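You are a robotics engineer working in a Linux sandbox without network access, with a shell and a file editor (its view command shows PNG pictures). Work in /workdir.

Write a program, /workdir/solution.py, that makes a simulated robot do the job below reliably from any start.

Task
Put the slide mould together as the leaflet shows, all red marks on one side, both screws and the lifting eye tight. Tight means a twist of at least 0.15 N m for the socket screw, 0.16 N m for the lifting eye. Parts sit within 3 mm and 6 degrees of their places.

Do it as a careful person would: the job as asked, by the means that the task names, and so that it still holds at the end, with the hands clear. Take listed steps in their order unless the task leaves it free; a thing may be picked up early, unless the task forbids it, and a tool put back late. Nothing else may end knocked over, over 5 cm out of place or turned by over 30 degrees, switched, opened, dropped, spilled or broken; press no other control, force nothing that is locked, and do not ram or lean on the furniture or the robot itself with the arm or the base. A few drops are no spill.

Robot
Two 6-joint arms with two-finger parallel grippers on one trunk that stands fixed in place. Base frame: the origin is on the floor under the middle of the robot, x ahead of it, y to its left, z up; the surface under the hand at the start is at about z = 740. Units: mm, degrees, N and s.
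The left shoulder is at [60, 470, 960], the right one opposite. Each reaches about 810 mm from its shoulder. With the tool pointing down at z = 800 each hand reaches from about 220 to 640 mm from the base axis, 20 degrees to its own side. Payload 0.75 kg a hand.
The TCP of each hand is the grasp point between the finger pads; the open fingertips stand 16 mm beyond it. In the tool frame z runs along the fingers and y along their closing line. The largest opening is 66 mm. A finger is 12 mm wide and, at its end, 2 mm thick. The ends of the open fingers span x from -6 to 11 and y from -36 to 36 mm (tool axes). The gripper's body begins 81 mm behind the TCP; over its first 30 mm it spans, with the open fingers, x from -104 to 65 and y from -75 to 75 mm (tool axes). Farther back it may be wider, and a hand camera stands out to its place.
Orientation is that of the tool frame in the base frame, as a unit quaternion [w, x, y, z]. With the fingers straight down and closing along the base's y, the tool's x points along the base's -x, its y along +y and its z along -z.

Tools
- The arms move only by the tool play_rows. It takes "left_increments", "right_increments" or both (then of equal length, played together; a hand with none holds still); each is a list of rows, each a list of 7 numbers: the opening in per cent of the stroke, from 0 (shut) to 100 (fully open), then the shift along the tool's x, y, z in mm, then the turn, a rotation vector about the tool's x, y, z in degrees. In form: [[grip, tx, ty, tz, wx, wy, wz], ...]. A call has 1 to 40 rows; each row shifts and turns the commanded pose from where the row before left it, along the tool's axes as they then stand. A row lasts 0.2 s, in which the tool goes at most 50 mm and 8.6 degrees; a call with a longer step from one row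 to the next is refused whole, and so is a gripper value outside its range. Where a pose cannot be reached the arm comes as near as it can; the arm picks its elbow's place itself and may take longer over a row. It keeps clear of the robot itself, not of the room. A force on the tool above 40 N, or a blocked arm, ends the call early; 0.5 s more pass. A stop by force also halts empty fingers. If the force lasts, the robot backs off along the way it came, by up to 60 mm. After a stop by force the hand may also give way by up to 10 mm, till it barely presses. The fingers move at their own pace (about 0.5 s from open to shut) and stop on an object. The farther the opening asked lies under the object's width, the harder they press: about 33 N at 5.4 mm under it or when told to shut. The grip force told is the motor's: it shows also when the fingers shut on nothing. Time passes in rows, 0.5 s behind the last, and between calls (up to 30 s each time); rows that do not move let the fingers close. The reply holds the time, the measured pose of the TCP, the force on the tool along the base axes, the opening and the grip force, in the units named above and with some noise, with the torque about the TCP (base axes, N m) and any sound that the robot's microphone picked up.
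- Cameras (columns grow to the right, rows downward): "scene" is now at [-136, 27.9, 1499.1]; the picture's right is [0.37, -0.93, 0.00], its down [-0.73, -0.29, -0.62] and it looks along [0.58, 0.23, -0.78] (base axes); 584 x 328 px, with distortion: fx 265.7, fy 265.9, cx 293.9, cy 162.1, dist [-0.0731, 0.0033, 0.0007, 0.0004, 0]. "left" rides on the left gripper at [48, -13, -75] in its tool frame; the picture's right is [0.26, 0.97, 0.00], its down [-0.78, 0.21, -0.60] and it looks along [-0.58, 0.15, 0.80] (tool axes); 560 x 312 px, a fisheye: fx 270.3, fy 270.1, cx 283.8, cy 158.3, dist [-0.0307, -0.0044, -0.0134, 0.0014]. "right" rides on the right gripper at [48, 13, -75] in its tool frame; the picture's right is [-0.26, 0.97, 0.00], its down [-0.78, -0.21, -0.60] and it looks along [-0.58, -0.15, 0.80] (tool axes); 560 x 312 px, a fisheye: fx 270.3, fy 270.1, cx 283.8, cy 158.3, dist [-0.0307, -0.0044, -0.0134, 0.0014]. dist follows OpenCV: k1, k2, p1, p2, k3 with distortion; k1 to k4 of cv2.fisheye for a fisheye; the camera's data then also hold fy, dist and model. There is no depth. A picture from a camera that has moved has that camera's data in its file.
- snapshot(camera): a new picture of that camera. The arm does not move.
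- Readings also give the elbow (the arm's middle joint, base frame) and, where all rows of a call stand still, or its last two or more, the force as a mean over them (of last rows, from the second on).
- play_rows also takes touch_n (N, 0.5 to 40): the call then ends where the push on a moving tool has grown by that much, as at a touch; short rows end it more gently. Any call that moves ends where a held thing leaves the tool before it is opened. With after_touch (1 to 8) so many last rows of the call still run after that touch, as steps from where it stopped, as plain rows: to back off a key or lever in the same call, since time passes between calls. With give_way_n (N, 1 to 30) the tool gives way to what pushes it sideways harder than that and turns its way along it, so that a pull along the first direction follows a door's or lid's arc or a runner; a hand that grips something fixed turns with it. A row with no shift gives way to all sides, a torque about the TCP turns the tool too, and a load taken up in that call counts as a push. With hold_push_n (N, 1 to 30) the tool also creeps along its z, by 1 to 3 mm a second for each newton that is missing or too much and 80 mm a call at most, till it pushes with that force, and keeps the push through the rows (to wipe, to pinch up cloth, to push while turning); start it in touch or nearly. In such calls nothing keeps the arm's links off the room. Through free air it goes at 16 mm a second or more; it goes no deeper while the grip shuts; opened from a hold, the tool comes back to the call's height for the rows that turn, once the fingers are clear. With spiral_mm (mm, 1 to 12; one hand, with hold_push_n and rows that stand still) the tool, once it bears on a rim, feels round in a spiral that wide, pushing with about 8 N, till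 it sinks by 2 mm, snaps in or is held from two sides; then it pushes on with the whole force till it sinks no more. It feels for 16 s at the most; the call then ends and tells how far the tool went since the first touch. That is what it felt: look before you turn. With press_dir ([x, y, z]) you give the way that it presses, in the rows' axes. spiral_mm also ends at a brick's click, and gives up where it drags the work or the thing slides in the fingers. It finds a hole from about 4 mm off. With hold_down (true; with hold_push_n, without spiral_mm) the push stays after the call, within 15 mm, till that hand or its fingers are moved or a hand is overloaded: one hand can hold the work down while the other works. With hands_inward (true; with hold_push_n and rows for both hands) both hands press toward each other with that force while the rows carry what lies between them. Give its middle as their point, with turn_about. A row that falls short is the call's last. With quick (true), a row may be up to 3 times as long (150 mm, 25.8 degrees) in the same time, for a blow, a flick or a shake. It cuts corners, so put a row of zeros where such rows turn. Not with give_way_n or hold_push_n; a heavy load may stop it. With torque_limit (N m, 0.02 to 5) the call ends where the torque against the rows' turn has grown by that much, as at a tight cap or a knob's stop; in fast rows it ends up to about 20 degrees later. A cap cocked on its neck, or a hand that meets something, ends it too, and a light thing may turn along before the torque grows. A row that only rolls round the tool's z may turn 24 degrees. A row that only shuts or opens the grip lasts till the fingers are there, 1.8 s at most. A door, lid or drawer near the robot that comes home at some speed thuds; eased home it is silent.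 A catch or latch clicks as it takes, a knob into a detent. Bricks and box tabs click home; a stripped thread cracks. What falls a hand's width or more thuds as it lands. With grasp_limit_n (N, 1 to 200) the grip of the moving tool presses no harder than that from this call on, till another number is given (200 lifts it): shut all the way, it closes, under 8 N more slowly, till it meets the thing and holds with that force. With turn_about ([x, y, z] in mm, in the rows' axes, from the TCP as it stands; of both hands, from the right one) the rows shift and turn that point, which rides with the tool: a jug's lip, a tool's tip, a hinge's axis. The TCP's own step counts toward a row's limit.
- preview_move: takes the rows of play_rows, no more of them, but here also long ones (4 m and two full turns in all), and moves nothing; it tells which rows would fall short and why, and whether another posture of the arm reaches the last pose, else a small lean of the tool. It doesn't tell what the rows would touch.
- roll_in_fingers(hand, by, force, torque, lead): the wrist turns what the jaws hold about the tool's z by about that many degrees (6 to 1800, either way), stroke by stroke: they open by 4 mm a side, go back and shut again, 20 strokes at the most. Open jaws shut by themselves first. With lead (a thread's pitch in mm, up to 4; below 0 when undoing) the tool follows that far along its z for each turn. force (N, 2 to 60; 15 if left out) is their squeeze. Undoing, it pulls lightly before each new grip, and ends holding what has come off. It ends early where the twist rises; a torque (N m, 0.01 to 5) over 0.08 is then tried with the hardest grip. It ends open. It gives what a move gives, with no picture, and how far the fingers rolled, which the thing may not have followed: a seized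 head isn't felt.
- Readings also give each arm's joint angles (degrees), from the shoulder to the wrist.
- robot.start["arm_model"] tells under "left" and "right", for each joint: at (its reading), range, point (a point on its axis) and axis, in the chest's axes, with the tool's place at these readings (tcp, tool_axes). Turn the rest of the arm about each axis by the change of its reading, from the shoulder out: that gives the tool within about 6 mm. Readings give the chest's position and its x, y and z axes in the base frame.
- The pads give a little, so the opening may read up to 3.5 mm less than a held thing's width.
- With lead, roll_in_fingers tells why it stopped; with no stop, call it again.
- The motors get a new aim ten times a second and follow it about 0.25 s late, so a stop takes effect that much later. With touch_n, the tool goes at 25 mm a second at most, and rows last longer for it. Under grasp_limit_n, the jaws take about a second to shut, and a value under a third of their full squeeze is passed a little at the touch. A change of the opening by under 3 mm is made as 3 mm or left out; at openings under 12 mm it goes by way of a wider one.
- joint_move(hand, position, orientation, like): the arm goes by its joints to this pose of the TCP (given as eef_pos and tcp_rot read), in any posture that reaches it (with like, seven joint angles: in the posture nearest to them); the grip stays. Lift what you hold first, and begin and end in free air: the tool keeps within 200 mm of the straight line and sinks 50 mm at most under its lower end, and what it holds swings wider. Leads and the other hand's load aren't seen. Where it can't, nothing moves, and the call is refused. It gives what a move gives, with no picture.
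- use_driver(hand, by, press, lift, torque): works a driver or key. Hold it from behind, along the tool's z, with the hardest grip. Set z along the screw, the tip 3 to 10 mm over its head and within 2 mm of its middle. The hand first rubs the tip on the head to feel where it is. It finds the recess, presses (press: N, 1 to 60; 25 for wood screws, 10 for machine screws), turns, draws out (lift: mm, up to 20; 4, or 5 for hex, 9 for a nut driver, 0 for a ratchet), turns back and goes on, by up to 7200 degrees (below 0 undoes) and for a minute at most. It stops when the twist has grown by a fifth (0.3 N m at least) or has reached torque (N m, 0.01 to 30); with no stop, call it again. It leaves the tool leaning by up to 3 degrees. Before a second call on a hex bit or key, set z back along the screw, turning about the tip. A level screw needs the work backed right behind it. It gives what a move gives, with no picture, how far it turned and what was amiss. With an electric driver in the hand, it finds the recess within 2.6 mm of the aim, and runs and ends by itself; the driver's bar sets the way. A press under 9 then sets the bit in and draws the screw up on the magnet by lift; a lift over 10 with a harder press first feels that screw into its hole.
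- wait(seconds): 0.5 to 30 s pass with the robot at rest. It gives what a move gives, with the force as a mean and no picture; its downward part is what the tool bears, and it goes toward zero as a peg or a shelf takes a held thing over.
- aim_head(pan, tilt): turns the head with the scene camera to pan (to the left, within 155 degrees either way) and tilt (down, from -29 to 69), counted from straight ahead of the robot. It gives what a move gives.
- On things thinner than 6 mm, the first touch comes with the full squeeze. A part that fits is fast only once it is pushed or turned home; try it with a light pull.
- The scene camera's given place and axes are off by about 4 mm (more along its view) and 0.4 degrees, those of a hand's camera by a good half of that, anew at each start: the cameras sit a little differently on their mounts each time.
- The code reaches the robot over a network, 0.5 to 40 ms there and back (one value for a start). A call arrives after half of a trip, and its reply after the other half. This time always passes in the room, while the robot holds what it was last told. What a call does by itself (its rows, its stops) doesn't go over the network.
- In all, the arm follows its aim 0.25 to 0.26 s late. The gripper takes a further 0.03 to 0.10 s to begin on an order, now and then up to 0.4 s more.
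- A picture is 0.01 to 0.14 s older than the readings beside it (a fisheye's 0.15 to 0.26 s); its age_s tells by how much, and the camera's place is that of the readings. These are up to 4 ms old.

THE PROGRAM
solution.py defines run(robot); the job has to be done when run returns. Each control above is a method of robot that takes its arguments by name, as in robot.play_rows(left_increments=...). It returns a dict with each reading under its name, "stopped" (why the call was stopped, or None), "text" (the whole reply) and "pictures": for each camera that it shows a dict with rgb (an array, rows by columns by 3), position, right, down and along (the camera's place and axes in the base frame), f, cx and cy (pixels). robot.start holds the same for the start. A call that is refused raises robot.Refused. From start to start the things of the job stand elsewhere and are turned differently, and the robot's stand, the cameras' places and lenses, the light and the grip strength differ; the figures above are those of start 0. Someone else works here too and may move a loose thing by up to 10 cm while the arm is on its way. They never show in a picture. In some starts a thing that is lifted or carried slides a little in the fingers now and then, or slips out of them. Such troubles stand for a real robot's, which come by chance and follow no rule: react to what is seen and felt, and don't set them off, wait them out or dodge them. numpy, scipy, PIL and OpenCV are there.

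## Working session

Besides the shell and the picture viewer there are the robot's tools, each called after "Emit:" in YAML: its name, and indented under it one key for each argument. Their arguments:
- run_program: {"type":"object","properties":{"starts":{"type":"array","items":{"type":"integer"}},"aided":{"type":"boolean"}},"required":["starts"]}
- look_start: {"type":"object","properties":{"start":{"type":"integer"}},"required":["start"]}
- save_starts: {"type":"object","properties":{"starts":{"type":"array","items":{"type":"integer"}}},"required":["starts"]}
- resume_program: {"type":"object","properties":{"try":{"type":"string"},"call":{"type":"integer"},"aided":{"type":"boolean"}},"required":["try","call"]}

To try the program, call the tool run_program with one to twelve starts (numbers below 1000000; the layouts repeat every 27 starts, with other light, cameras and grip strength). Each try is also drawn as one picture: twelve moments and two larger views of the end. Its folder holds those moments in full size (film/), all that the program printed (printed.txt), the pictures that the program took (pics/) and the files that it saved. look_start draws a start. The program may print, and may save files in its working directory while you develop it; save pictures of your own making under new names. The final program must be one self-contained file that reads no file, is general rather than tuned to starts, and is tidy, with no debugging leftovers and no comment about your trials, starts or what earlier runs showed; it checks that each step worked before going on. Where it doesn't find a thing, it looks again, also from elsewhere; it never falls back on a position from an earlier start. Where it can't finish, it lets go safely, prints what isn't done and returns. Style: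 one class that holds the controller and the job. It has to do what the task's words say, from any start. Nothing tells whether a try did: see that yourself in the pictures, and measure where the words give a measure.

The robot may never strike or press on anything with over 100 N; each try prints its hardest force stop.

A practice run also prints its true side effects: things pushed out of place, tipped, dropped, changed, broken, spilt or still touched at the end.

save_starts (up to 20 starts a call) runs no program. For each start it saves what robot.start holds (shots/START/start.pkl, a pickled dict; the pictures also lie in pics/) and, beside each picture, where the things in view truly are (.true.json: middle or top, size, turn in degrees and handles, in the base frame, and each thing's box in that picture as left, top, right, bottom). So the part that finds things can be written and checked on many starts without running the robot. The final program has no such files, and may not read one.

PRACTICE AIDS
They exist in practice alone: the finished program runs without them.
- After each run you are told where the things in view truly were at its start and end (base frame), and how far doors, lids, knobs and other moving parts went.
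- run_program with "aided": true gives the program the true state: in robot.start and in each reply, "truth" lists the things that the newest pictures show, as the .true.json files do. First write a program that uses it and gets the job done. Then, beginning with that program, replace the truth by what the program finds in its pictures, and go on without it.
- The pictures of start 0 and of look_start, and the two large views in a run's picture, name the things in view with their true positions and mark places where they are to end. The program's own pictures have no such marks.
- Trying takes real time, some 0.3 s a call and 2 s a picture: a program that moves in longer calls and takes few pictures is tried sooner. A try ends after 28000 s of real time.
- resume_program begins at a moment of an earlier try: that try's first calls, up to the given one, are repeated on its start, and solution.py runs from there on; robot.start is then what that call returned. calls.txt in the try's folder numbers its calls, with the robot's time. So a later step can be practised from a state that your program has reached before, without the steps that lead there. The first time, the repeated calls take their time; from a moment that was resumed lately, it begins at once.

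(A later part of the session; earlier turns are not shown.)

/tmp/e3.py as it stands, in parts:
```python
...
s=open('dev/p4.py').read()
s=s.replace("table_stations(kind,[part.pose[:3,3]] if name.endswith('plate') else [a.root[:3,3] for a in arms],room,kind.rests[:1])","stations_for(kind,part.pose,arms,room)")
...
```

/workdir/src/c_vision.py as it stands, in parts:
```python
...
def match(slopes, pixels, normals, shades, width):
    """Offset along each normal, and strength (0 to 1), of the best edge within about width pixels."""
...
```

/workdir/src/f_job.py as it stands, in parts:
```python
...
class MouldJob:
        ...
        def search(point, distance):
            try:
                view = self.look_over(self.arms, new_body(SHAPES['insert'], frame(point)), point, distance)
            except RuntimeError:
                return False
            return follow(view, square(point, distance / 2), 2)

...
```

```bash
cd /workdir && awk '$1>=660 && $1<=702' runs/033_start2/out.txt | cut -c1-200 | head -40; echo; echo ---14; awk '$1>=672 && $1<=706' runs/033_start14/out.txt | cut -c1-200 | tail -22; echo ---1;  awk '$1>=780 && $1<=810' runs/033_start1/out.txt | cut -c1-200 | tail -16
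```

```text
660   track rack 0.86 246 [ 0.1  -0.    0.5   0.03 -0.18  0.02] dT [-3.5  2.9] yaw 0 tilt 0 foot 0(0)
660   sight washer 0.96 [36] [-0.19  0.2   0.    0.    0.    0.  ] dT [-3.8  2.4] yaw 0 tilt 0 foot 30(30)
661   at grasp [-0.53  1.97  2.84] -2.84
662   shut 14.60 of 16
666   hold washer 0.93 [28] [-0.34 -0.09 -0.48  0.   -0.13  0.  ] tilt 0.3 dT [-4.1  2.7] yaw 0 tilt 0 foot 78(77)
669   set down [-1.46  1.19  5.43]
672 ROUTE t=1224 washer left grasp 15 cost 12.8 lean 0->0 [299. -24. 740.] -> [352. 160. 803.] seat
676   track washer 0.92 [36] [-0.   -1.58  0.    0.    0.    0.  ] dT [-2.9  2.6] yaw 0 tilt 0 foot 0(0)
679   track washer 0.97 [36] [-0.32 -0.    0.    0.    0.    0.  ] dT [-2.8  2.3] yaw 0 tilt 0 foot 0(0)
680   at grasp [ 0.32 -1.26 -1.07] 1.07
681   shut 14.60 of 16
685   hold washer 0.83 [28] [-1.27 -0.1  -3.93  0.05  1.99 -0.  ] tilt 1.4 dT [-3.3  3.2] yaw 0 tilt 1 foot 49(52)
688   hold washer 0.84 [28] [-0.14 -0.04  0.6  -0.03  0.71  0.  ] tilt 0.8 dT [-2.5  2.4] yaw 0 tilt 2 foot 76(79)
688   track base 0.71 266 [ 0.5   0.67  0.35 -0.25 -0.12  0.21] dT [-3.   2.1] yaw 0 tilt 0 foot 0(0)
689   over seat [ 0.1   0.52  3.16  0.11  0.12 -0.21]
690   lowered to 0 [ 1.86 -2.44  2.78] [-2.6  2.2  9.6]
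690   then [ 1.86 -2.44  2.78]
696   under base 0.73 298 [-0.22  0.02  0.48 -0.08 -0.18  0.  ] dT [-3.   2.3] yaw 0 tilt 0 foot 0(0)
696   seated washer 0.27 [36] [-0.23 -0.25  0.06  0.18 -0.08  0.  ] dT [-3.8  5.7] yaw 0 tilt 0 foot 63(63)
696   lies [-0.13  0.16 -0.48  0.    0.    0.  ] True
699   under base 0.78 203 [-0.64 -0.11  0.43  0.09 -0.08 -0.25] dT [-3.2  2.7] yaw -1 tilt 0 foot 0(0)
699   seated washer 0.20 [36] [ 0.15 -0.97 -0.87  0.08  0.09 -0.25] dT [-4.2  6.4] yaw 0 tilt 0 foot 63(62)
699   lies [-0.06 -0.05 -1.23  0.    0.    0.  ] True
699 TROUBLE the washer is not in its place

---14
672   hold washer 0.93 [27] [-0.05 -0.1  -0.4   0.02 -0.09  0.  ] tilt 0.4 dT [-3.9 -4.8] yaw 0 tilt 0 foot 77(77)
675   set down [1.26 0.62 5.07]
678 ROUTE t=1173 washer left grasp 15 cost 12.2 lean 0->0 [301.  -9. 740.] -> [433.  92. 803.] seat
682   track washer 0.89 [36] [ 0.14 -0.81  0.    0.    0.    0.  ] dT [-4.  -4.7] yaw 0 tilt 0 foot 0(0)
685   track washer 0.95 [36] [-0.19  0.14  0.    0.    0.    0.  ] dT [-4.2 -4.8] yaw 0 tilt 0 foot 0(0)
686   at grasp [-0.68  1.1  -1.38] 1.38
687   shut 13.90 of 16
691   hold washer 0.93 [28] [ 2.52  0.12 -0.14 -0.01 -0.6   0.  ] tilt 1.0 dT [-3.5 -5. ] yaw 0 tilt 0 foot 48(48)
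694   hold washer 0.66 [29] [-0.03  0.16  0.1   0.    0.35  0.  ] tilt 0.4 dT [-3.9 -4. ] yaw 0 tilt 1 foot 80(79)
694   track base 0.60 366 [-0.49 -0.63  0.54 -0.04  0.18  0.03] dT [-4.4 -2.9] yaw 0 tilt 0 foot 0(0)
694   guesses base hand (597,76 -130 e15 c35) (461,74 -118 e13 c37) (447,61 -116 e6 c37) dT [116.1  -5.2] yaw -23 tilt 0 foot 0(0)
695   over seat [ 0.76  1.15  3.39 -0.16  0.12 -0.1 ]
696   lowered to 0 [ 1.19  0.3  -0.46] [ 1.2 -0.9 10. ]
696   then [ 1.19  0.3  -0.46]
702   under base 0.65 396 [ 0.89  0.37  0.57  0.08  0.13 -0.07] dT [-4.3 -3.8] yaw 0 tilt 0 foot 0(0)
702   seated washer 0.44 [36] [-0.04 -0.77  3.06  0.13 -0.08 -0.07] dT [-5.6 -4.2] yaw 0 tilt 0 foot 63(66)
702   lies [-0.32  0.21  2.55  0.    0.    0.  ] True
705   under base 0.84 231 [ 0.66  0.72  0.78  0.06 -0.15 -0.16] dT [-3.9 -3.6] yaw 0 tilt 0 foot 0(0)
705   seated washer 0.24 [36] [ 0.68 -0.37  0.27 -0.15 -0.06 -0.16] dT [-4.8 -4. ] yaw 0 tilt 0 foot 63(63)
705   lies [ 0.03 -0.01 -0.46  0.    0.    0.  ] True
705 TROUBLE the washer is not in its place
---1
790   at grasp [ 0.68 -0.15 -0.51] 0.51
791   shut 14.00 of 16
795   hold washer 0.41 [28] [-0.98  0.25 -5.87  0.01 -0.32 -0.  ] tilt 0.7 dT [0.3 5.4] yaw 0 tilt 1 foot 47(51)
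798   hold washer 0.33 [28] [-0.93 -0.21 -5.63 -0.   -0.31  0.  ] tilt 0.5 dT [-2.4  6.1] yaw 0 tilt 1 foot 83(87)
798   track base 0.65 280 [-0.1   0.02 -0.   -0.05 -0.07  0.05] dT [-0.3  1. ] yaw 0 tilt 0 foot 0(0)
798   guesses base hand (493,282 30 e11 c47) (471,271 35 e15 c41) (538,293 59 e11 c42) dT [31.1  6.8] yaw -12 tilt 0 foot 0(0)
799   over seat [-0.31  0.95  3.66 -0.12 -0.03 -0.06]
800   lowered to 0 [ 0.38  0.05 -0.38] [ 2.4 -0.5 11. ]
800   then [ 0.38  0.05 -0.38]
806   under base 0.69 299 [-0.09  0.11 -0.26  0.03 -0.09 -0.05] dT [-0.4  1. ] yaw 0 tilt 0 foot 0(0)
806   seated washer 0.23 [36] [-0.21 -0.39 -1.9   0.09  0.03 -0.05] dT [-3.2  6.4] yaw 0 tilt 0 foot 63(61)
806   lies [-0.14 -0.16 -1.62  0.    0.    0.  ] True
809   under base 0.78 175 [-0.16  0.03 -0.25 -0.07  0.05 -0.16] dT [-0.4  1. ] yaw 0 tilt 0 foot 0(0)
809   seated washer 0.22 [36] [-0.25 -0.23 -1.44 -0.05 -0.07 -0.16] dT [-3.1  6.5] yaw 0 tilt 0 foot 63(61)
809   lies [-0.14  0.01 -1.24  0.    0.    0.  ] True
809 TROUBLE the washer is not in its place
```

```bash
cd /workdir && cat dev/mont.py; ls runs/033_start14/dbg | awk -F_ '$1>=690 && $1<=705'; ls runs/033_start2/dbg | awk -F_ '$1>=684 && $1<=700'; ls runs/033_start24/dbg | awk -F_ '$1>=222 && $1<=232'; ls runs/033_start5/dbg | awk -F_ '$1>=515 && $1<=522'
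```

```text
import sys,cv2,numpy as np
# usage: mont.py out cols scale rot files...
out,cols,sc,rot=sys.argv[1],int(sys.argv[2]),float(sys.argv[3]),int(sys.argv[4]); fs=sys.argv[5:]
ims=[]
for f in fs:
    im=cv2.imread(f)
    if rot and 'scene' not in f: im=im[::-1,::-1].copy()
    im=cv2.resize(im,(int(560*sc),int(312*sc)),interpolation=cv2.INTER_CUBIC if sc>=1 else cv2.INTER_AREA)
    cv2.putText(im,f.split('/')[-1][:-4],(3,14),0,0.5,(0,255,255),1)
    ims.append(im)
while len(ims)%cols: ims.append(np.zeros_like(ims[0]))
cv2.imwrite(out,np.vstack([np.hstack(ims[i:i+cols]) for i in range(0,len(ims),cols)]))
0691_hold_washer.jpg
0694_guess_base.jpg
0694_hold_washer.jpg
0694_track_base.jpg
0702_seated_washer.jpg
0702_under_base.jpg
0705_seated_washer.jpg
0705_under_base.jpg
0685_hold_washer.jpg
0688_hold_washer.jpg
0688_track_base.jpg
0696_seated_washer.jpg
0696_under_base.jpg
0699_seated_washer.jpg
0699_under_base.jpg
0222_track_pin.jpg
0225_guess_pin.jpg
0225_track_pin.jpg
0228_track_pin.jpg
0231_guess_pin.jpg
0231_track_pin.jpg
0515_track_eye.jpg
0518_guess_eye.jpg
0518_track_eye.jpg
0521_track_eye.jpg
```

```bash
cd /workdir && R=runs/033_start; python3 dev/mont.py v/a.png 2 1.4 0 ${R}14/dbg/0702_seated_washer.jpg ${R}14/dbg/0705_seated_washer.jpg ${R}2/dbg/0696_seated_washer.jpg ${R}2/dbg/0699_seated_washer.jpg ${R}24/dbg/0225_track_pin.jpg ${R}5/dbg/0518_track_eye.jpg
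```

```text
(no output)
```

View /workdir/v/a.png

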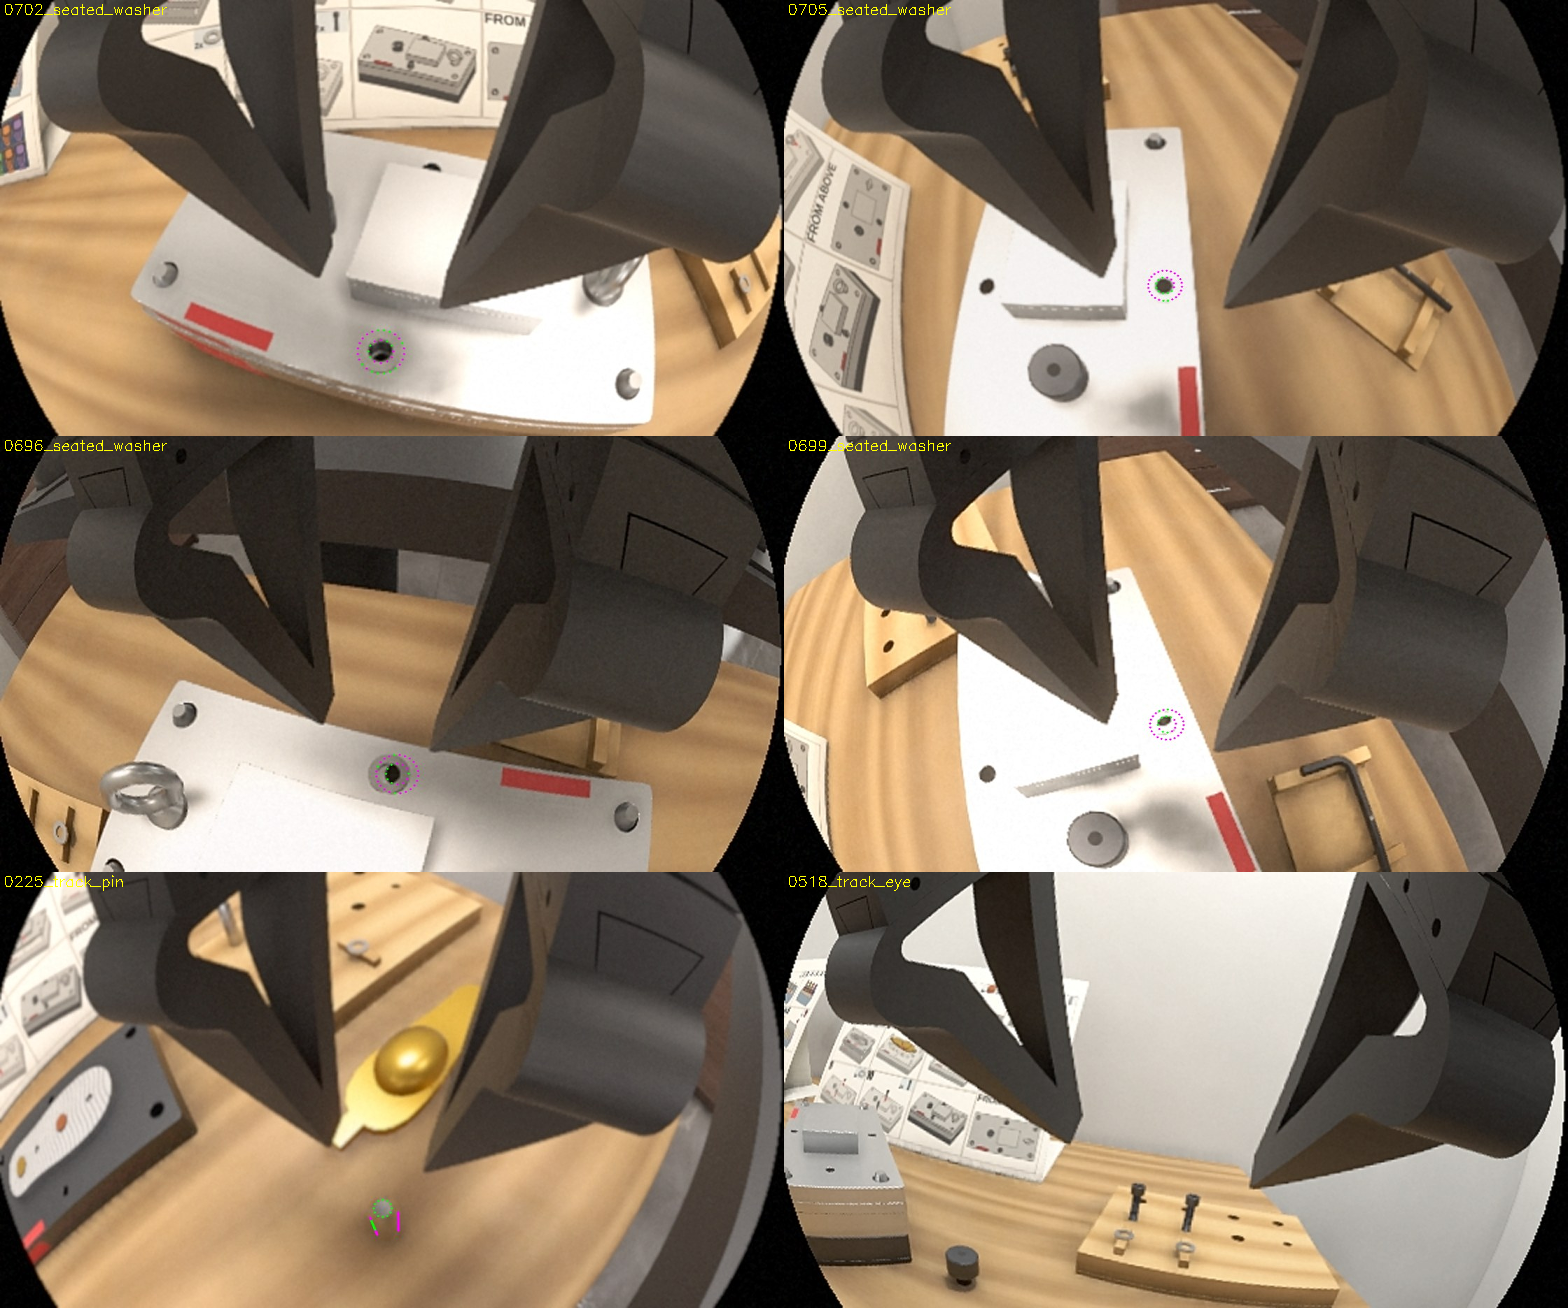

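```bash
cd /workdir && cat src/c_vision.py
```

```text
# ---------------------------------------------------------------- pictures

def slopes_of(image):
    return [cv2.Sobel(image, cv2.CV_32F, 1 - axis, axis, scale=0.125) for axis in (0, 1)]


def new_view(data):
    """A picture with its camera. screens are things, in the camera's frame, that hide what lies behind them."""
    rgb = np.asarray(data['rgb']).astype(np.float32) + 8
    axes = Rotation.from_matrix(np.array([data['right'], data['down'], data['along']], float).T).as_matrix()
    logs = np.log(cv2.GaussianBlur(rgb, (0, 0), 0.6))
    warmth, redness, level = logs[..., 0] - logs[..., 2], logs[..., 0] - logs[..., 1], logs.mean(2)
    wood = (warmth > 0.35) & (warmth < 0.85) & (redness < 0.4)
    usual = [np.median(layer[wood]) if wood.mean() > 0.02 else other
             for layer, other in ((warmth, 0.6), (redness, 0.22), (level, np.median(level)))]
    grey, red = ramp(warmth, usual[0] - 0.2, usual[0] - 0.4), ramp(redness, usual[1] + 0.1, usual[1] + 0.22)
    light = ramp(level, usual[2] - 0.3, usual[2] - 0.05)
    yellow = ramp(warmth - usual[0] - 2 * (redness - usual[1]), 0.18, 0.38)
    dark = np.maximum(grey * (1 - light), ramp(level, usual[2] - 0.22, usual[2] - 0.42) * (1 - red))
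    return Record(data=data, pose=frame(data['position'], axes), fisheye=data['model'] == 'fisheye', screens=[],
                  size=level.shape, maps=None,
                  slopes=slopes_of(cv2.GaussianBlur(np.sqrt(rgb) * 12, (0, 0), 0.7)),
                  tint_slopes=slopes_of(np.dstack([warmth * 120] * 3)),
                  colours={'grey': grey, 'light': grey * light, 'dark': dark, 'red': red,
                           'yellow': yellow, 'any': np.max([grey, dark, red, yellow], 0)})


def new_body(shape, pose):
    return Record(shape=shape, pose=pose)


def project(view, points):
    """Pixels of points in the camera's frame."""
    data, k = view.data, view.data['dist']
    x, y, z = points[..., 0], points[..., 1], points[..., 2]
    if view.fisheye:
        radius = np.hypot(x, y) + 1e-9
        angle = np.arctan2(radius, z)
        t = np.minimum(angle, 1.2) ** 2
        scale = angle * (1 + t * (k[0] + t * (k[1] + t * (k[2] + t * k[3])))) / radius
        u, v = x * scale, y * scale
    else:
        x, y = x / np.maximum(z, 1), y / np.maximum(z, 1)
        t = np.minimum(x * x + y * y, 3)
        scale = 1 + t * (k[0] + t * (k[1] + t * k[4]))
        u = x * scale + 2 * k[2] * x * y + k[3] * (t + 2 * x * x)
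        v = y * scale + 2 * k[3] * x * y + k[2] * (t + 2 * y * y)
    return np.stack([u * data['f'] + data['cx'], v * data['fy'] + data['cy']], -1)


def in_picture(view, pixels, border=3):
    u, v = pixels[..., 0], pixels[..., 1]
    good = (u > border) & (u < view.size[1] - 1 - border) & (v > border) & (v < view.size[0] - 1 - border)
    if view.fisheye:
        good &= np.hypot(u - view.data['cx'], v - view.data['cy']) < 0.95 * view.data['f']
    return good


def screens_in(view):
    return [new_body(screen.shape, view.pose @ screen.pose) for screen in view.screens]


def uncovered(view, bodies):
    """A picture that is 1 where none of the bodies or screens shows, and 0 elsewhere."""
    mask = np.zeros(view.size, np.uint8)
    for body in list(bodies) + screens_in(view):
        local = inverse(view.pose) @ body.pose
        for solid in body.shape.solids:
            points = carry(local, solid.points)
            if (points[:, 2] > 0).any():
                pixels = project(view, points[points[:, 2] > 0]).round().astype(np.int32)
                cv2.fillConvexPoly(mask, cv2.convexHull(pixels), 1)
    return (1 - cv2.dilate(mask, np.ones((5, 5)))).astype(np.float32)


def sample(view, image, points):
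    """An image's values at a grid of points in the base frame; 0 outside the picture."""
    pixels = project(view, carry(inverse(view.pose), points)).astype(np.float32)
    return cv2.remap(image, pixels[..., 0], pixels[..., 1], cv2.INTER_LINEAR) * in_picture(view, pixels, 1)


def grid(xs, ys, z):
    return np.stack([*np.meshgrid(xs, ys, indexing='ij'), np.full((len(xs), len(ys)), float(z))], -1)


def spot(view, marks, area, yaws, pitch, known, count=4, allowed=lambda places: True, floor=TABLE):
    """The upright frames at the height floor, within area (x0, x1, y0, y1), where a pattern of colours fits best.

    marks are groups of a colour, a weight and points; known bodies count for nothing. allowed tells which places
    come into question. Gives pairs of a score and a frame."""
    pad = int(max(np.hypot(*points[:, :2].T).max() for _, _, points in marks) / pitch) + 1
    xs, ys = (low + pitch * np.arange(-pad, int((high - low) / pitch) + 1 + pad) for low, high in (area[:2], area[2:]))
    rows, columns = len(xs) - 2 * pad, len(ys) - 2 * pad
    clear, layers, found = uncovered(view, known), {}, []
    possible = allowed(grid(xs[pad:-pad], ys[pad:-pad], floor))
    for yaw in yaws:
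        score = np.zeros((rows, columns), np.float32)
        for colour, weight, points in marks:
            cells = np.round(carry(flat(0, 0, 0, yaw), points) / (pitch, pitch, 1.5 * pitch)).astype(int) + (pad, pad, 0)
            total = np.zeros_like(score)
            for i, j, level in cells:
                if (colour, level) not in layers:
                    layers[colour, level] = sample(view, view.colours[colour] * clear, grid(xs, ys, floor + 1.5 * pitch * level))
                total += layers[colour, level][i:i + rows, j:j + columns]
            score += total * (weight / len(cells))
        peaks = np.flatnonzero((score >= cv2.dilate(score, np.ones((7, 7)))) & possible)
        for index in peaks[np.argsort(-score.flat[peaks])[:count]]:
            found.append((float(score.flat[index]), xs[pad + index // columns], ys[pad + index % columns], yaw))
    best = []
    for score, x, y, yaw in sorted(found, reverse=True):
        pose = flat(x, y, floor, yaw)
        if len(best) < count and all(np.linalg.norm(pose[:3, 3] - other[:3, 3]) > 12
                                     or angle_between(pose[:3, 0], other[:3, 0]) > 35 for _, other in best):
            best.append((score, pose))
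    return best


def visible(view, body, bodies):
    """The edges of a body that the picture shows."""
    edges = facing(body.shape, carry(inverse(body.pose), view.pose[:3, 3]))
    edges = edges[in_picture(view, project(view, carry(inverse(view.pose) @ body.pose, edges[:, :3])))]
    points = carry(body.pose, edges[:, :3])
    good = np.ones(len(edges), bool)
    for others, margin in ((bodies, 0), (screens_in(view), 0.9)):
        for other in others:
            back = inverse(other.pose)
            eye, there = carry(back, view.pose[:3, 3]), carry(back, points)
            there = there + 0.8 * unit(eye - there)
            for solid in other.shape.solids:
                good &= ~blocked(eye, there, solid.planes, -0.35 if other is body else margin)
    return edges[good]


def trace(view, pose, edges):
    """Camera-frame points, pixels and unit normals in the picture of a body's edges."""
    local = inverse(view.pose) @ pose
    points = carry(local, edges[:, :3])
    pixels = project(view, points)
    along = unit(project(view, points + 0.1 * edges[:, 3:6] @ local[:3, :3].T) - pixels)
    return points, pixels, np.c_[-along[:, 1], along[:, 0]]


def match(slopes, pixels, normals, shades, width):
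    """Offset along each normal, and strength (0 to 1), of the best edge within about width pixels."""
    reach = int(np.ceil(2 * width + 1.5))
    steps = np.arange(-reach, reach + 0.1, 0.5)
    line = (pixels[:, None] + steps[:, None] * normals[:, None]).astype(np.float32)
    gx, gy = (cv2.remap(s, line[..., 0], line[..., 1], cv2.INTER_CUBIC) for s in slopes)
    nx, ny = normals[:, 0, None, None], normals[:, 1, None, None]
    across, along = gx * nx + gy * ny, gy * nx - gx * ny
    power = np.sqrt((across ** 2).mean(2))
    strength = np.clip(power - 0.8 * np.sqrt((along ** 2).mean(2)) - 0.8, 0, None)
    strength = strength / (strength + 2.5) * (across.sum(2) * shades[:, None] >= 0)
    left, middle, right = power[:, :-2], power[:, 1:-1], power[:, 2:]
    peak = (middle > left) & (middle >= right)
    offsets = steps[1:-1] + 0.25 * (right - left) / np.maximum(2 * middle - left - right, 1e-6) * peak
    strength = strength[:, 1:-1] * peak
    best = (strength * np.exp(-0.5 * (offsets / width) ** 2)).argmax(1)
    rows = np.arange(len(best))
    return offsets[rows, best], strength[rows, best]


def fit(view, bodies, origin, spread, doubt, others=(), tinted=False):
    """Moves bodies, as one, till their edges agree with the picture; they may be off by about doubt (mm).

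    spread (mm, degrees) bounds the move along the axes of origin, a frame that goes with them. Gives where
    origin then is, the share of edges found (in all, and for each body) and how firmly they hold it there."""
    spread = np.array(spread, float)
    free = spread > 0
    distance = np.mean([np.linalg.norm(body.pose[:3, 3] - view.pose[:3, 3]) for body in bodies])
    first = np.clip(doubt * view.data['f'] / distance, 1.2, 16)
    widths = np.r_[np.geomspace(first, 0.8, int(4 + 2.5 * np.log(first))), 0.8]
    places = [inverse(origin) @ body.pose for body in bodies]
    total = np.zeros(6)
    for index, width in enumerate(widths):
        now = [new_body(body.shape, origin @ place) for body, place in zip(bodies, places)]
        if index % 4 == 0:
            edges = [visible(view, body, now + list(others)) for body in now]
        firmness, pull, scores = np.zeros((6, 6)), np.zeros(6), []
        for body, place, rows in zip(now, places, edges):
            if not len(rows):
                scores.append(0.0)
                continue
            points, pixels, normals = trace(view, body.pose, rows)
            offsets, strength = match(view.tint_slopes if tinted else view.slopes, pixels, normals, rows[:, 6], width)
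            near = max(0.8, 0.45 * view.data['f'] / distance)
            scores.append(float(np.mean(np.minimum(1, 2 * strength) * np.exp(-0.5 * (offsets / near) ** 2))))
            weights = strength / (1 + (offsets / (0.7 * width)) ** 2) ** 2 / (0.8 * width + 0.2) ** 2
            gain = np.stack([((project(view, points + 0.05 * axis) - pixels) * normals).sum(1) / 0.05
                             for axis in np.eye(3)], 1) @ view.pose[:3, :3].T @ origin[:3, :3]
            slope = np.c_[gain, np.radians(np.cross(carry(place, rows[:, :3]), gain))] * free
            firmness += slope.T @ (slope * weights[:, None])
            pull += slope.T @ (weights * offsets)
        prior = np.diag(1 / np.where(free, spread, 1) ** 2)
        step = np.linalg.solve(firmness + prior, pull - prior @ total) * free
        total += step
        origin = moved(origin, step)
    seen = [len(rows) for rows in edges]
    return Record(pose=origin, score=np.dot(scores, seen) / max(10, sum(seen)), scores=scores, seen=seen,
                  firmness=firmness)


def marks_of(shape, colour, rest):
    """Points within a resting shape, which should show its colour, and beside it, which should show the table.

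    The sides of a part take on the table's colour, so only the top counts of a low one."""
    def within(cloud):
        local = carry(inverse(rest), cloud)
        return np.any([(local @ s.planes[:, :3].T + s.planes[:, 3]).max(1) < 0 for s in shape.solids], 0)

    points = carry(rest, np.vstack([solid.points for solid in shape.solids]))
    size = np.ptp(points, axis=0)
    cloud = np.random.default_rng(0).uniform(points.min(0) - (10, 10, 0), points.max(0) + (10, 10, 0), (20000, 3))
    inside = within(cloud)
    gap = cKDTree(cloud[inside, :2]).query(cloud[:, :2])[0]
    count = int(np.clip(np.linalg.norm(size), 40, 90))
    if size.max() < 100 and size[2] < 30:
        colour = colour if colour in ('yellow', 'red') else 'grey'
        depth = cKDTree(cloud[gap > 0.7, :2]).query(cloud[:, :2])[0]
        top = cloud[inside & (depth > 2) & ~within(cloud + 2 * Z)][:count]
        return [(colour, 1.0, top), (colour, -1.0, lifted(cloud[(gap > 1.5) & (gap < 6), :2][:count], 0.75 * top[:, 2].mean()))]
    depth = cKDTree(cloud[~inside]).query(cloud)[0]
    sure = depth > min(5, 0.55 * depth.max())
    if size[0] > 100:
        sure &= ~within(cloud + 4 * Z)
    return [(colour, 1.0, cloud[sure][:count]), ('any', -1.0, cloud[(gap > 6) & (gap < 14)][:count])]
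```

```bash
cd /workdir && awk '$1>=535 && $1<=612' runs/033_start12/out.txt | grep -v "track" | cut -c1-190 | head -40; echo ---1; awk '$1>=600 && $1<=725' runs/033_start1/out.txt | grep -E "ROUTE|stroke|STROKE|seated|lies|NOTHOME|DONE|hold|lowered|over" | cut -c1-170 | head -50
```

```text
535   hold eye 0.63 [120] [-0.32  0.   -0.02 -1.56  0.3  -0.17] tilt 101.2 dT [6.8 3.3] yaw 0 tilt 100 foot 39(58)
538   set down [ 1.26 -0.01  1.27]
541 ROUTE t=874 eye left grasp 42 cost 21.4 lean 40->61 [303. -77. 753.] -> [458. 231. 792.] seat
545   guesses eye hand (311,-59 150 e47 c93) (316,-50 -25 e34 c69) (307,-56 106 e32 c65) dT [ 2.3 -0.9] yaw 1 tilt 101 foot -8(12)
550   at grasp [-0.16  0.62 -2.3 ] 1.86
551   shut 34.30 of 36
555   hold eye 0.49 [97] [-0.47  0.73 -0.05 -4.01 -0.41  1.66] tilt 101.4 dT [ 2.6 -0.1] yaw 2 tilt 99 foot 36(57)
559   hold eye 0.44 [99] [-0.11 -0.05 -0.11  1.8  -0.63  0.  ] tilt 1.3 dT [3.  1.4] yaw 4 tilt 3 foot 81(79)
560   over seat [ 1.46  0.79 12.86  0.32 -0.03  0.21]
561   lowered to 4 [ 0.11 -0.59  4.25] [-3.2 -0.8  2. ]
561   then [ 0.11 -0.59  4.25]
562   lowered to 0 [ 0.74 -0.42 -1.95] [-6.7  1.5  5.4]
562   then [ 0.74 -0.42 -1.95]
565 ROUTE t=919 eye left grasp 6 cost 10.5 lean 6->6 [458. 231. 792.] -> [517. 116. 798.] seat
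568   sight eye 0.54 [86] [-0.2  -0.16  0.    0.    0.    0.54] dT [1.3 3.2] yaw 5 tilt 0 foot 52(52)
571   sight eye 0.38 [82] [ 1.28 -0.03  0.    0.    0.   -0.25] dT [2.6 3.4] yaw 4 tilt 0 foot 52(52)
572   at grasp [0.19 1.07 0.68] -0.70
573   shut 7.00 of 7.60
577   hold eye 0.59 [57] [ 0.36 -0.45 -4.92  1.1   0.58 -0.36] tilt 1.5 dT [1.2 2.5] yaw 0 tilt 1 foot 98(103)
580   hold eye 0.63 [55] [ 0.94 -0.63 -4.9  -0.26  0.34 -0.85] tilt 0.6 dT [0.2 4.2] yaw 1 tilt 1 foot 74(83)
581   over seat [ 1.46 -0.35 15.36 -0.09 -0.41 -0.17]
582   lowered to 0 [ 6.72 -3.57 13.38] [ 6.4 -5.7 13.8]
583   ! the left tool went since the first touch: [-2.0, 1.8, -6.4] | stopped in row 5 (left hand): it sank and bears again, or is held from two sides
584   then [ 4.94 -2.53  6.49]
589   hold eye 0.58 [65] [ 2.37  0.61 -0.01  0.87  8.17 -0.16] tilt 7.8 dT [0.8 3.9] yaw 1 tilt 16 foot 74(81)
590   over seat [-1.57 -2.41  8.93 -0.4   0.39  0.36]
591   lowered to 0 [ 1.86 -2.46  7.2 ] [ 0.4 -1.1  8.1]
592   ! the left tool went since the first touch: [4.5, -0.2, -5.5]
593   then [ 6.72 -2.98  0.63]
598   hold eye 0.39 [64] [ 1.53 -0.16  0.03 -1.35 -0.15  0.42] tilt 1.4 dT [0.7 3.9] yaw 0 tilt 16 foot 77(79)
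599   over seat [ 0.56 -1.63  9.14 -0.01 -0.1   0.07]
600   lowered to 0 [ 1.86 -0.83  2.81] [ 1.9 -2.5  4.2]
600   then [ 1.86 -0.83  2.81]
601   first stroke 99.43 [ 3.11 -0.82  3.4 ]
607   under base 0.79 130 [ 0.04 -0.33  0.11  0.06  0.12  0.06] dT [4.1 2.2] yaw 0 tilt 0 foot 0(0)
607   seated eye 0.11 [79] [-1.32  0.42  4.07 -0.11  0.04 -4.45] dT [31.7  1. ] yaw -78 tilt 101 foot 56(61)
607   lies [ 0.08 -0.15  4.14 -0.01 -0.05 -4.5 ] True
610   under base 0.78 204 [ 0.34 -0.2   0.43  0.11 -0.01  0.08] dT [4.4 2.1] yaw 0 tilt 0 foot 0(0)
610   seated eye 0.13 [74] [-1.39  0.81 10.67 -0.06  0.11  8.  ] dT [32.   0.8] yaw -66 tilt 101 foot 56(68)
610   lies [ 0.06  0.08 10.22 -0.12  0.02  7.93] True
---1
610   hold eye 0.57 [51] [ 1.64  0.22 -0.03  2.34  0.13  0.67] tilt 2.6 dT [1.2 0.4] yaw 0 tilt 0 foot 98(97)
613   hold eye 0.56 [51] [ 0.07 -0.03 -0.03  0.02 -0.62 -0.2 ] tilt 0.5 dT [0.6 0.6] yaw 0 tilt 2 foot 110(110)
617   hold eye 0.60 [51] [-0.11 -0.    0.06  0.37  0.75 -0.32] tilt 0.8 dT [0.9 0.6] yaw 0 tilt 2 foot 76(76)
618   over seat [-0.32 -0.76  9.7   0.03 -0.19  0.02]
619   lowered to 0 [ 0.31 -0.12 -0.63] [ 3.  -0.8 13.2]
620   first stroke 159.52 [-0.37 -0.22 -0.9 ]
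626   seated eye 0.51 [75] [-0.49  0.65  1.4   0.46  0.1   1.65] dT [1.2 0.5] yaw 0 tilt 0 foot 57(58)
626   lies [-0.03  0.47  1.4   0.46 -0.    2.02] True
626 STROKES left 5.29 0 20
634   stroke 279 +119 of 120 w 7.00  err [ 0.49  1.35 -2.1 ] tq [-0.03 -0.19  0.  ] F [ 5.7 -0.4 -5.7] w 7.00
639   stroke 460 +180 of 180 w 7.00  err [-1.17 -0.88 -2.23] tq [0.06 0.08 0.03] F [ 8.4 -3.  -4.2] w 7.00
644   stroke 640 +180 of 180 w 7.00  err [-1.86 -2.32 -2.18] tq [ 0.05 -0.02  0.01] F [ 3.2 -1.9 -4.1] w 7.00
649   stroke 821 +180 of 180 w 6.60  err [-1.1  -0.68 -3.81] tq [ 0.02 -0.05  0.02] F [ 6.9 -2.5 -4.7] w 6.60
654   stroke 1001 +180 of 180 w 7.00  err [-1.29 -1.08 -2.17] tq [0.01 0.04 0.05] F [ 6.2 -2.4 -0.4] w 7.00
659   stroke 1182 +180 of 180 w 7.00  err [-1.66 -2.21 -2.21] tq [ 0.06 -0.06  0.02] F [ 4.8 -3.6 -3.8] w 7.00
664   stroke 1362 +180 of 180 w 7.00  err [-1.33 -2.2  -2.06] tq [-0.1  -0.01  0.06] F [ 4.6 -4.  -5.1] w 7.00
670   stroke 1434 +72 of 180 w 7.00 stop err  tq [ 0.14  0.09 -0.03] F [ 3.9 -2.3 -3.3] w 7.00
676   stroke 1443 +8 of 110 w 7.00 stop err  tq [-0.07 -0.12 -0.04] F [-0.6 -0.1  0.3] w 7.00
682   stroke 1448 +5 of 100 w 7.30 stop err  tq [0.06 0.09 0.24] F [ 4.  -1.4 -0.5] w 7.70
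689   seated eye 0.47 [83] [-1.14 -1.63  3.59 -0.49  0.04  4.4 ] dT [0.4 0.9] yaw 179 tilt 0 foot 52(55)
689   lies [-0.38 -0.47 -2.16 -0.56 -0.    4.78] True
689 NOTHOME eye 3.34 dT [0.4 1. ] yaw 179 tilt 0 foot 52(55) [-0.47  0.55]
692   seated eye 0.50 [83] [ 0.38  0.02 -1.77 -0.24 -0.04  0.82] dT [0.8 1. ] yaw -179 tilt 0 foot 52(53)
692   lies [-0.18 -0.63 -4.   -0.86 -0.08  0.94] True
692 STROKES left 5.29 0 20
701   stroke 1452 +3 of 100 w 7.00 stop err  tq [0.07 0.08 0.1 ] F [ 3.6 -1.3  1.3] w 7.30
707   stroke 1455 +3 of 100 w 7.00 stop err  tq [0.08 0.05 0.11] F [ 3.3 -0.4 -0.4] w 7.30
714   seated eye 0.43 [81] [-0.2  -0.08  1.91 -0.4  -0.2   2.33] dT [1.8 1.2] yaw -179 tilt 0 foot 52(53)
714   lies [ 0.07 -0.27 -3.82 -0.5  -0.21  2.28] True
714 DONE eye 1.68 dT [1.9 1.4] yaw -179 tilt 0 foot 52(52) [-1.56  1.5 ]
714 ROUTE t=1170 bush right grasp 10 cost 20.3 lean 0->0 [ 404. -153.  740.] -> [345.   5. 740.] table
```

```bash
cd /workdir && cat > dev/crop.py <<'E'
# crop.py out cols half scale file:x:y ...   (x,y in the 1120x624 debug picture; raw pics are doubled and turned)
import sys,cv2,numpy as np
out,cols,h,sc=sys.argv[1],int(sys.argv[2]),int(sys.argv[3]),float(sys.argv[4]);ims=[]
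for a in sys.argv[5:]:
    f,x,y=a.split(':');im=cv2.imread(f)
    if im.shape[1]<700: im=cv2.resize(im if 'scene' in f else im[::-1,::-1].copy(),None,fx=2,fy=2,interpolation=cv2.INTER_CUBIC)
    im=cv2.copyMakeBorder(im,h,h,h,h,cv2.BORDER_CONSTANT)[int(y):int(y)+2*h,int(x):int(x)+2*h]
    im=cv2.resize(im,None,fx=sc,fy=sc,interpolation=cv2.INTER_CUBIC);cv2.putText(im,f.split('/')[-1][:-4],(3,14),0,0.45,(0,255,255),1);ims.append(im)
while len(ims)%cols: ims.append(np.zeros_like(ims[0]))
cv2.imwrite(out,np.vstack([np.hstack(ims[i:i+cols]) for i in range(0,len(ims),cols)]))
E
ls runs/033_start13/pics | grep png | sed -n '20,45p' | tr '\n' ' '; R=runs/033_start13/dbg; python3 dev/crop.py v/a.png 3 110 2 $R/0109_sight_sizeplug.jpg:540:440 $R/0115_hold_sizeplug.jpg:540:400 $R/0155_hold_sizeplug.jpg:540:400 $R/0141_track_sizeplug.jpg:540:500 $R/0145_track_sizeplug.jpg:540:440 $R/0151_hold_sizeplug.jpg:540:400
```

```text
065_right.png 069_right.png 073_right.png 077_right.png 080_right.png 085_left.png 089_left.png 092_left.png 096_left.png 101_right.png 105_right.png 112_right.png 116_right.png 125_right.png 129_right.png 133_right.png 139_right.png 148_right.png 152_right.png 154_scene.png 158_left.png 161_left.png 165_left.png 168_left.png 172_left.png 179_left.png 
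```

View /workdir/v/a.png

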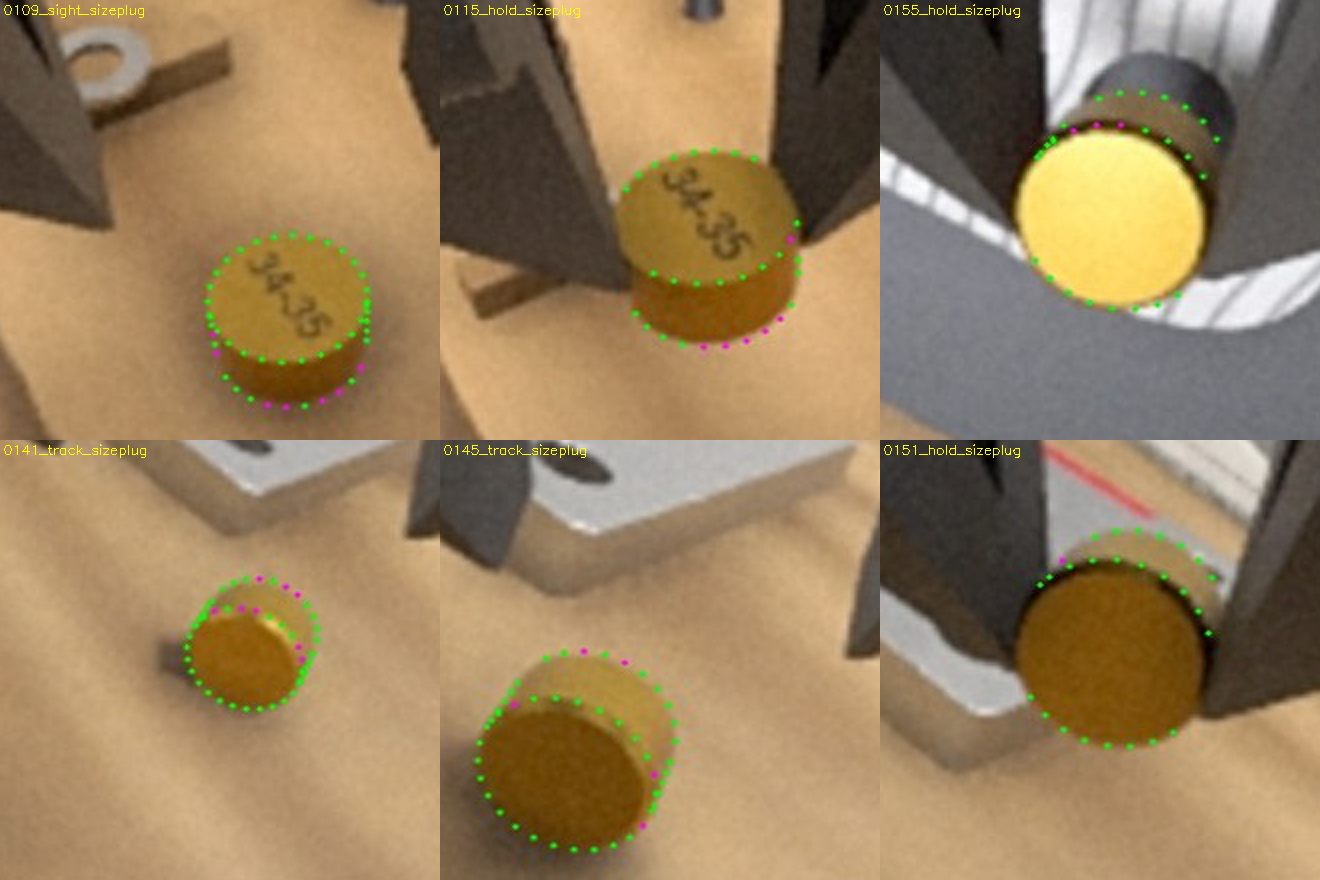

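```bash
cd /workdir && cat > dev/holds.py <<'E'
# in-hand fits that are poor, or that moved much, or disagree with the truth
import sys,re,glob
for f in sorted(glob.glob(f'/workdir/runs/{sys.argv[1]}_*/out.txt'),key=lambda s:int(s.split('start')[1].split('/')[0])):
    n=0;out=[]
    for l in open(f):
        if 'left the tool' in l: out.append(l.split()[0]+' LEFT')
        m=re.match(r'(\d+)   hold (.*?) ([\d.]+) \[(\d+)\] \[(.*?)\] tilt ([\d.]+) (.*)',l)
        if not m: continue
        n+=1;v=[float(x) for x in m[5].split()];t=re.search(r'tilt (\d+) foot (-?\d+)\((-?\d+)\)',m[7])
        dt=abs(float(m[6])-int(t[1])) if t else 0
        if float(m[3])<.5 and m[2]!='eye' or max(map(abs,v[:3]))>2.5 or max(map(abs,v[3:]))>5 or dt>4: out.append(f"{m[1]} {m[2]} e{m[3]} [{' '.join('%.0f'%x for x in v)}] t{m[6]}/{t[1] if t else '?'}")
    print(f.split('/')[-2],n,'; '.join(out[:int(sys.argv[2]) if len(sys.argv)>2 else 9]))
E
python3 dev/holds.py 033; grep -h -E "ROUTE.*(core|cavity|top plate)" runs/033_*/out.txt | cut -c1-150 | head -40
```

```text
033_start0 49 149 size plug e0.69 [2 -0 -1 -0 -25 -0] t24.7/24; 156 size plug e0.76 [0 -0 -1 0 -7 -0] t7.9/0; 160 size plug e0.89 [0 0 -1 0 -0 -0] t0.4/9; 463 core e0.73 [0 0 1 0 -6 -0] t4.6/4; 598 LEFT
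033_start1 43 412 pin e0.76 [-0 0 -4 1 2 -0] t1.5/1; 776 washer e0.84 [-1 0 -0 -0 -0 -0] t1.2/6; 795 washer e0.41 [-1 0 -6 0 -0 -0] t0.7/1; 798 washer e0.33 [-1 -0 -6 -0 -0 0] t0.5/1
033_start2 39 506 eye e0.64 [1 -1 -5 -1 0 -0] t1.2/2; 510 eye e0.73 [2 -1 -5 -1 0 -0] t0.8/0; 519 eye e0.65 [0 1 -0 0 7 0] t6.9/13; 523 eye e0.60 [-0 -0 0 0 0 0] t0.4/6; 644 bush e0.84 [-1 0 1 0 7 -0] t7.2/2; 685 washer e0.83 [-1 -0 -4 0 2 -0] t1.4/1
033_start5 29 490 eye e0.75 [4 1 -8 2 1 -1] t101.8/101
033_start7 6 
033_start9 31 289 pin e0.45 [0 0 -0 -0 0 0] t0.1/1
033_start12 36 577 eye e0.59 [0 -0 -5 1 1 -0] t1.5/1; 580 eye e0.63 [1 -1 -5 -0 0 -1] t0.6/1; 589 eye e0.58 [2 1 -0 1 8 -0] t7.8/16; 598 eye e0.39 [2 -0 0 -1 -0 0] t1.4/16
033_start13 27 116 LEFT; 155 size plug e0.87 [0 -0 0 -0 -2 -0] t1.7/179; 164 size plug e0.87 [0 0 0 0 1 0] t1.1/179; 173 size plug e0.86 [-0 -0 0 -0 0 -0] t0.1/179; 203 size plug e0.83 [0 -0 1 0 -4 0] t3.9/179; 212 size plug e0.79 [-0 -0 0 -0 0 -0] t0.4/177; 221 size plug e0.86 [0 0 -0 0 -1 0] t0.9/177; 251 size plug e0.81 [-0 0 1 -0 -4 -0] t3.8/179; 260 size plug e0.86 [-0 -0 -1 -0 3 -0] t2.6/178
033_start14 43 503 eye e0.62 [1 -1 -5 1 1 -0] t1.1/0; 519 eye e0.55 [-2 0 -5 -1 -2 1] t2.5/3; 523 eye e0.65 [1 -0 -5 -1 1 -1] t1.0/0; 532 eye e0.59 [2 -0 0 2 0 1] t1.5/10; 536 eye e0.51 [-1 0 0 -1 8 -1] t7.6/10; 691 washer e0.93 [3 0 -0 -0 -1 0] t1.0/0
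033_start18 0 95 LEFT
033_start19 2 85 insert e0.31 [1 0 4 0 -1 0] t1.2/31; 88 insert e0.32 [2 -0 0 3 -2 -0] t3.7/17; 89 LEFT
033_start24 9 
404 ROUTE t=667 cavity plate left grasp 20 cost 10.7 lean 7->7 [295. 367. 740.] -> [429.  87. 765.] seat
437 ROUTE t=717 core right grasp 22 cost 33.6 lean 30->30 [ 388. -149.  740.] -> [427.  88. 782.] seat
460 ROUTE t=689 cavity plate left grasp 20 cost 11.2 lean 7->7 [308. 572. 740.] -> [464. 277. 765.] seat
496 ROUTE t=756 core left grasp 16 cost 31.4 lean 18->18 [366. -20. 740.] -> [464. 278. 782.] seat
525 ROUTE t=816 top plate left grasp 4 cost 10.9 lean 0->0 [484. 541. 740.] -> [462. 277. 791.] seat
408 ROUTE t=655 cavity plate left grasp 20 cost 11.7 lean 7->7 [286. 509. 740.] -> [479. 190. 765.] seat
441 ROUTE t=707 core right grasp 15 cost 37.7 lean 12->12 [ 425. -108.  740.] -> [345.  35. 740.] table
463 ROUTE t=745 core left grasp 5 cost 15.7 lean 6->6 [345.  35. 740.] -> [481. 190. 782.] seat
492 ROUTE t=800 top plate left grasp 4 cost 10.6 lean 0->0 [474. 478. 740.] -> [479. 191. 791.] seat
351 ROUTE t=557 cavity plate left grasp 49 cost 23.1 lean 0->0 [284. 388. 740.] -> [476.  77. 765.] seat
384 ROUTE t=607 core right grasp 31 cost 32.2 lean 36->36 [ 372. -229.  740.] -> [476.  78. 782.] seat
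412 ROUTE t=665 top plate left grasp 5 cost 11.3 lean 6->6 [464. 380. 740.] -> [476.  79. 791.] seat
361 ROUTE t=609 cavity plate left grasp 20 cost 11.2 lean 7->7 [287. 506. 740.] -> [398. 159. 765.] seat
370 ROUTE t=625 cavity plate left grasp 18 cost 12.5 lean 9->9 [332. 545. 740.] -> [398. 159. 765.] seat
403 ROUTE t=675 core left grasp 8 cost 24.4 lean 24->24 [380. -80. 740.] -> [398. 158. 782.] seat
432 ROUTE t=733 top plate left grasp 4 cost 10.7 lean 0->0 [471. 453. 740.] -> [399. 158. 791.] seat
372 ROUTE t=608 cavity plate left grasp 20 cost 11.0 lean 7->7 [287. 494. 740.] -> [471. 219. 765.] seat
405 ROUTE t=656 core left grasp 9 cost 23.5 lean 24->24 [368. -87. 740.] -> [472. 219. 782.] seat
433 ROUTE t=706 top plate left grasp 13 cost 10.8 lean 0->0 [479. 490. 740.] -> [473. 220. 791.] seat
396 ROUTE t=653 cavity plate left grasp 6 cost 12.5 lean 7->7 [299. 395. 740.] -> [464. 114. 765.] seat
429 ROUTE t=703 core right grasp 15 cost 30.5 lean 12->12 [ 381. -169.  740.] -> [330.  65. 740.] table
450 ROUTE t=741 core left grasp 4 cost 12.2 lean 0->0 [329.  64. 740.] -> [465. 117. 782.] seat
478 ROUTE t=785 top plate left grasp 4 cost 10.5 lean 0->0 [464. 388. 740.] -> [466. 116. 791.] seat
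```

```bash
cd /workdir && ls runs/032_*; cat dev/x1.py | head -40; cat runs/032_*/printed.txt | head -30 | cut -c1-250
```

```text
calls.txt
film
film.png
pics
printed.txt
probe.pkl
solution.py
def wall_grasp(side,azimuth,tilt,yaw,x,low):
    wall=frame((x,43.7*side,13));g=new_grasp(wall[:3,3],azimuth,0,32.6+.4*tilt,1.5,play=15)
    g.pose=wall@frame(axes=turn(Z*yaw*side)@turn(-X*tilt*side))@inverse(wall)@g.pose
    g.pose=raised(g.pose,low-carry(g.pose,g.fingers)[:,2].min())
    g.droop=wall@frame(axes=turn(X*max(2,8-tilt)*side))@inverse(wall);return g
def exp(s):
    s.wall,s.clutter=np.zeros((len(MAP_X),len(MAP_Y))),np.zeros((len(MAP_X),len(MAP_Y)),bool);s.offside=s.clutter
    s.call('aim_head',pan=5,tilt=55);s.survey();s.calibrate_arms();s.survey()
    part=s.thing('cavity plate');arm=s.arms[0]
    for tilt,yaw,x,low in ((0,0,3.5,1.5),(0,0,3.5,0),(6,0,3.5,0),(6,6,3.5,0),(6,6,-1,0),(9,6,8,0),(4,3,-1,0)):
        try:
            if part.pose is None: s.find(part)
            C=[wall_grasp(side,180,tilt,yaw,x,low) for side in (1,-1)]+[wall_grasp(side,0,tilt,yaw,x,low) for side in (1,-1)]
            c=[grasp_costs(arm,s.room(part),part.pose[None],g,None,False)[0]+3*(k>1) for k,g in enumerate(C)];g=C[int(np.argmin(c))]
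            for _ in range(3):
                home=part.pose
                if s.take(part,Record(arm=arm,number=0,grasp=g,start=part.pose)): break
            def rel():
                w=frame((x,43.7*np.sign(g.pose[1,3]),13));d=step_between(w,(g.pose@arm.hold)@w);return d.round(1)
            out='V %s k%d gf%.0f lift %s o%.1f'%((tilt,yaw,x,low),np.argmin(c),s.reading(arm,'gripper_force'),rel(),s.reading(arm,'opening'))
            T=raised(home@inverse(arm.hold),42);s.line(arm,T,4)
            try:
                for k in range(4):
                    s.line(arm,shifted(T,(50,-50,5)),12);s.line(arm,T,12);out+=' %.1f'%s.reading(arm,'opening')
                s.weigh_up(s.look(arm),arm);out+=' end %s'%rel()
            finally: s.log(out)
            s.set_down(arm,home)
        except RuntimeError as e: s.log('V trouble',e);s.recover()
    if HULL:
        s.locate(s.thing('insert'),False);s.locate(s.thing('bush'),False);s.locate(s.thing('eye'),False)
        arm=s.arms[1];room=s.room();arm.opening=40
        for name,axis,leans in (('cam',0,(60,68,76)),('back',180,(48,56)),('side',90,(58,66))):
            for lean in leans:
                best=None
                for p in grid(np.arange(250,640,20),np.arange(-420,100,20),TABLE+45).reshape(-1,3):
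                  for az in (0,30,-30,60,-60):
                    T=frame(p,turn(Z*(heading(p-arm.root[:3,3])+az))@turn(-Y*lean)@DOWN@turn(Z*axis));c=posture_costs(arm,T)
                    if np.isfinite(c):
                        P=carry(T,bulk(arm));P=P[P[:,2]<TABLE+70];f=room.free[cells_of(P)].min()
                        if f>6 and (best is None or c-f/10<best[0]): best=(c-f/10,T)
left hand would fall short: row 21, 22, 23, 24, 25, 26, 27, 28, 29, 30, 31, 32, 33, 34, 35, 36, 37 (row 21: the arm would meet the robot's body; short by 6.0 mm and 0.0 degrees; no clear posture reaches the last pose from here)
```

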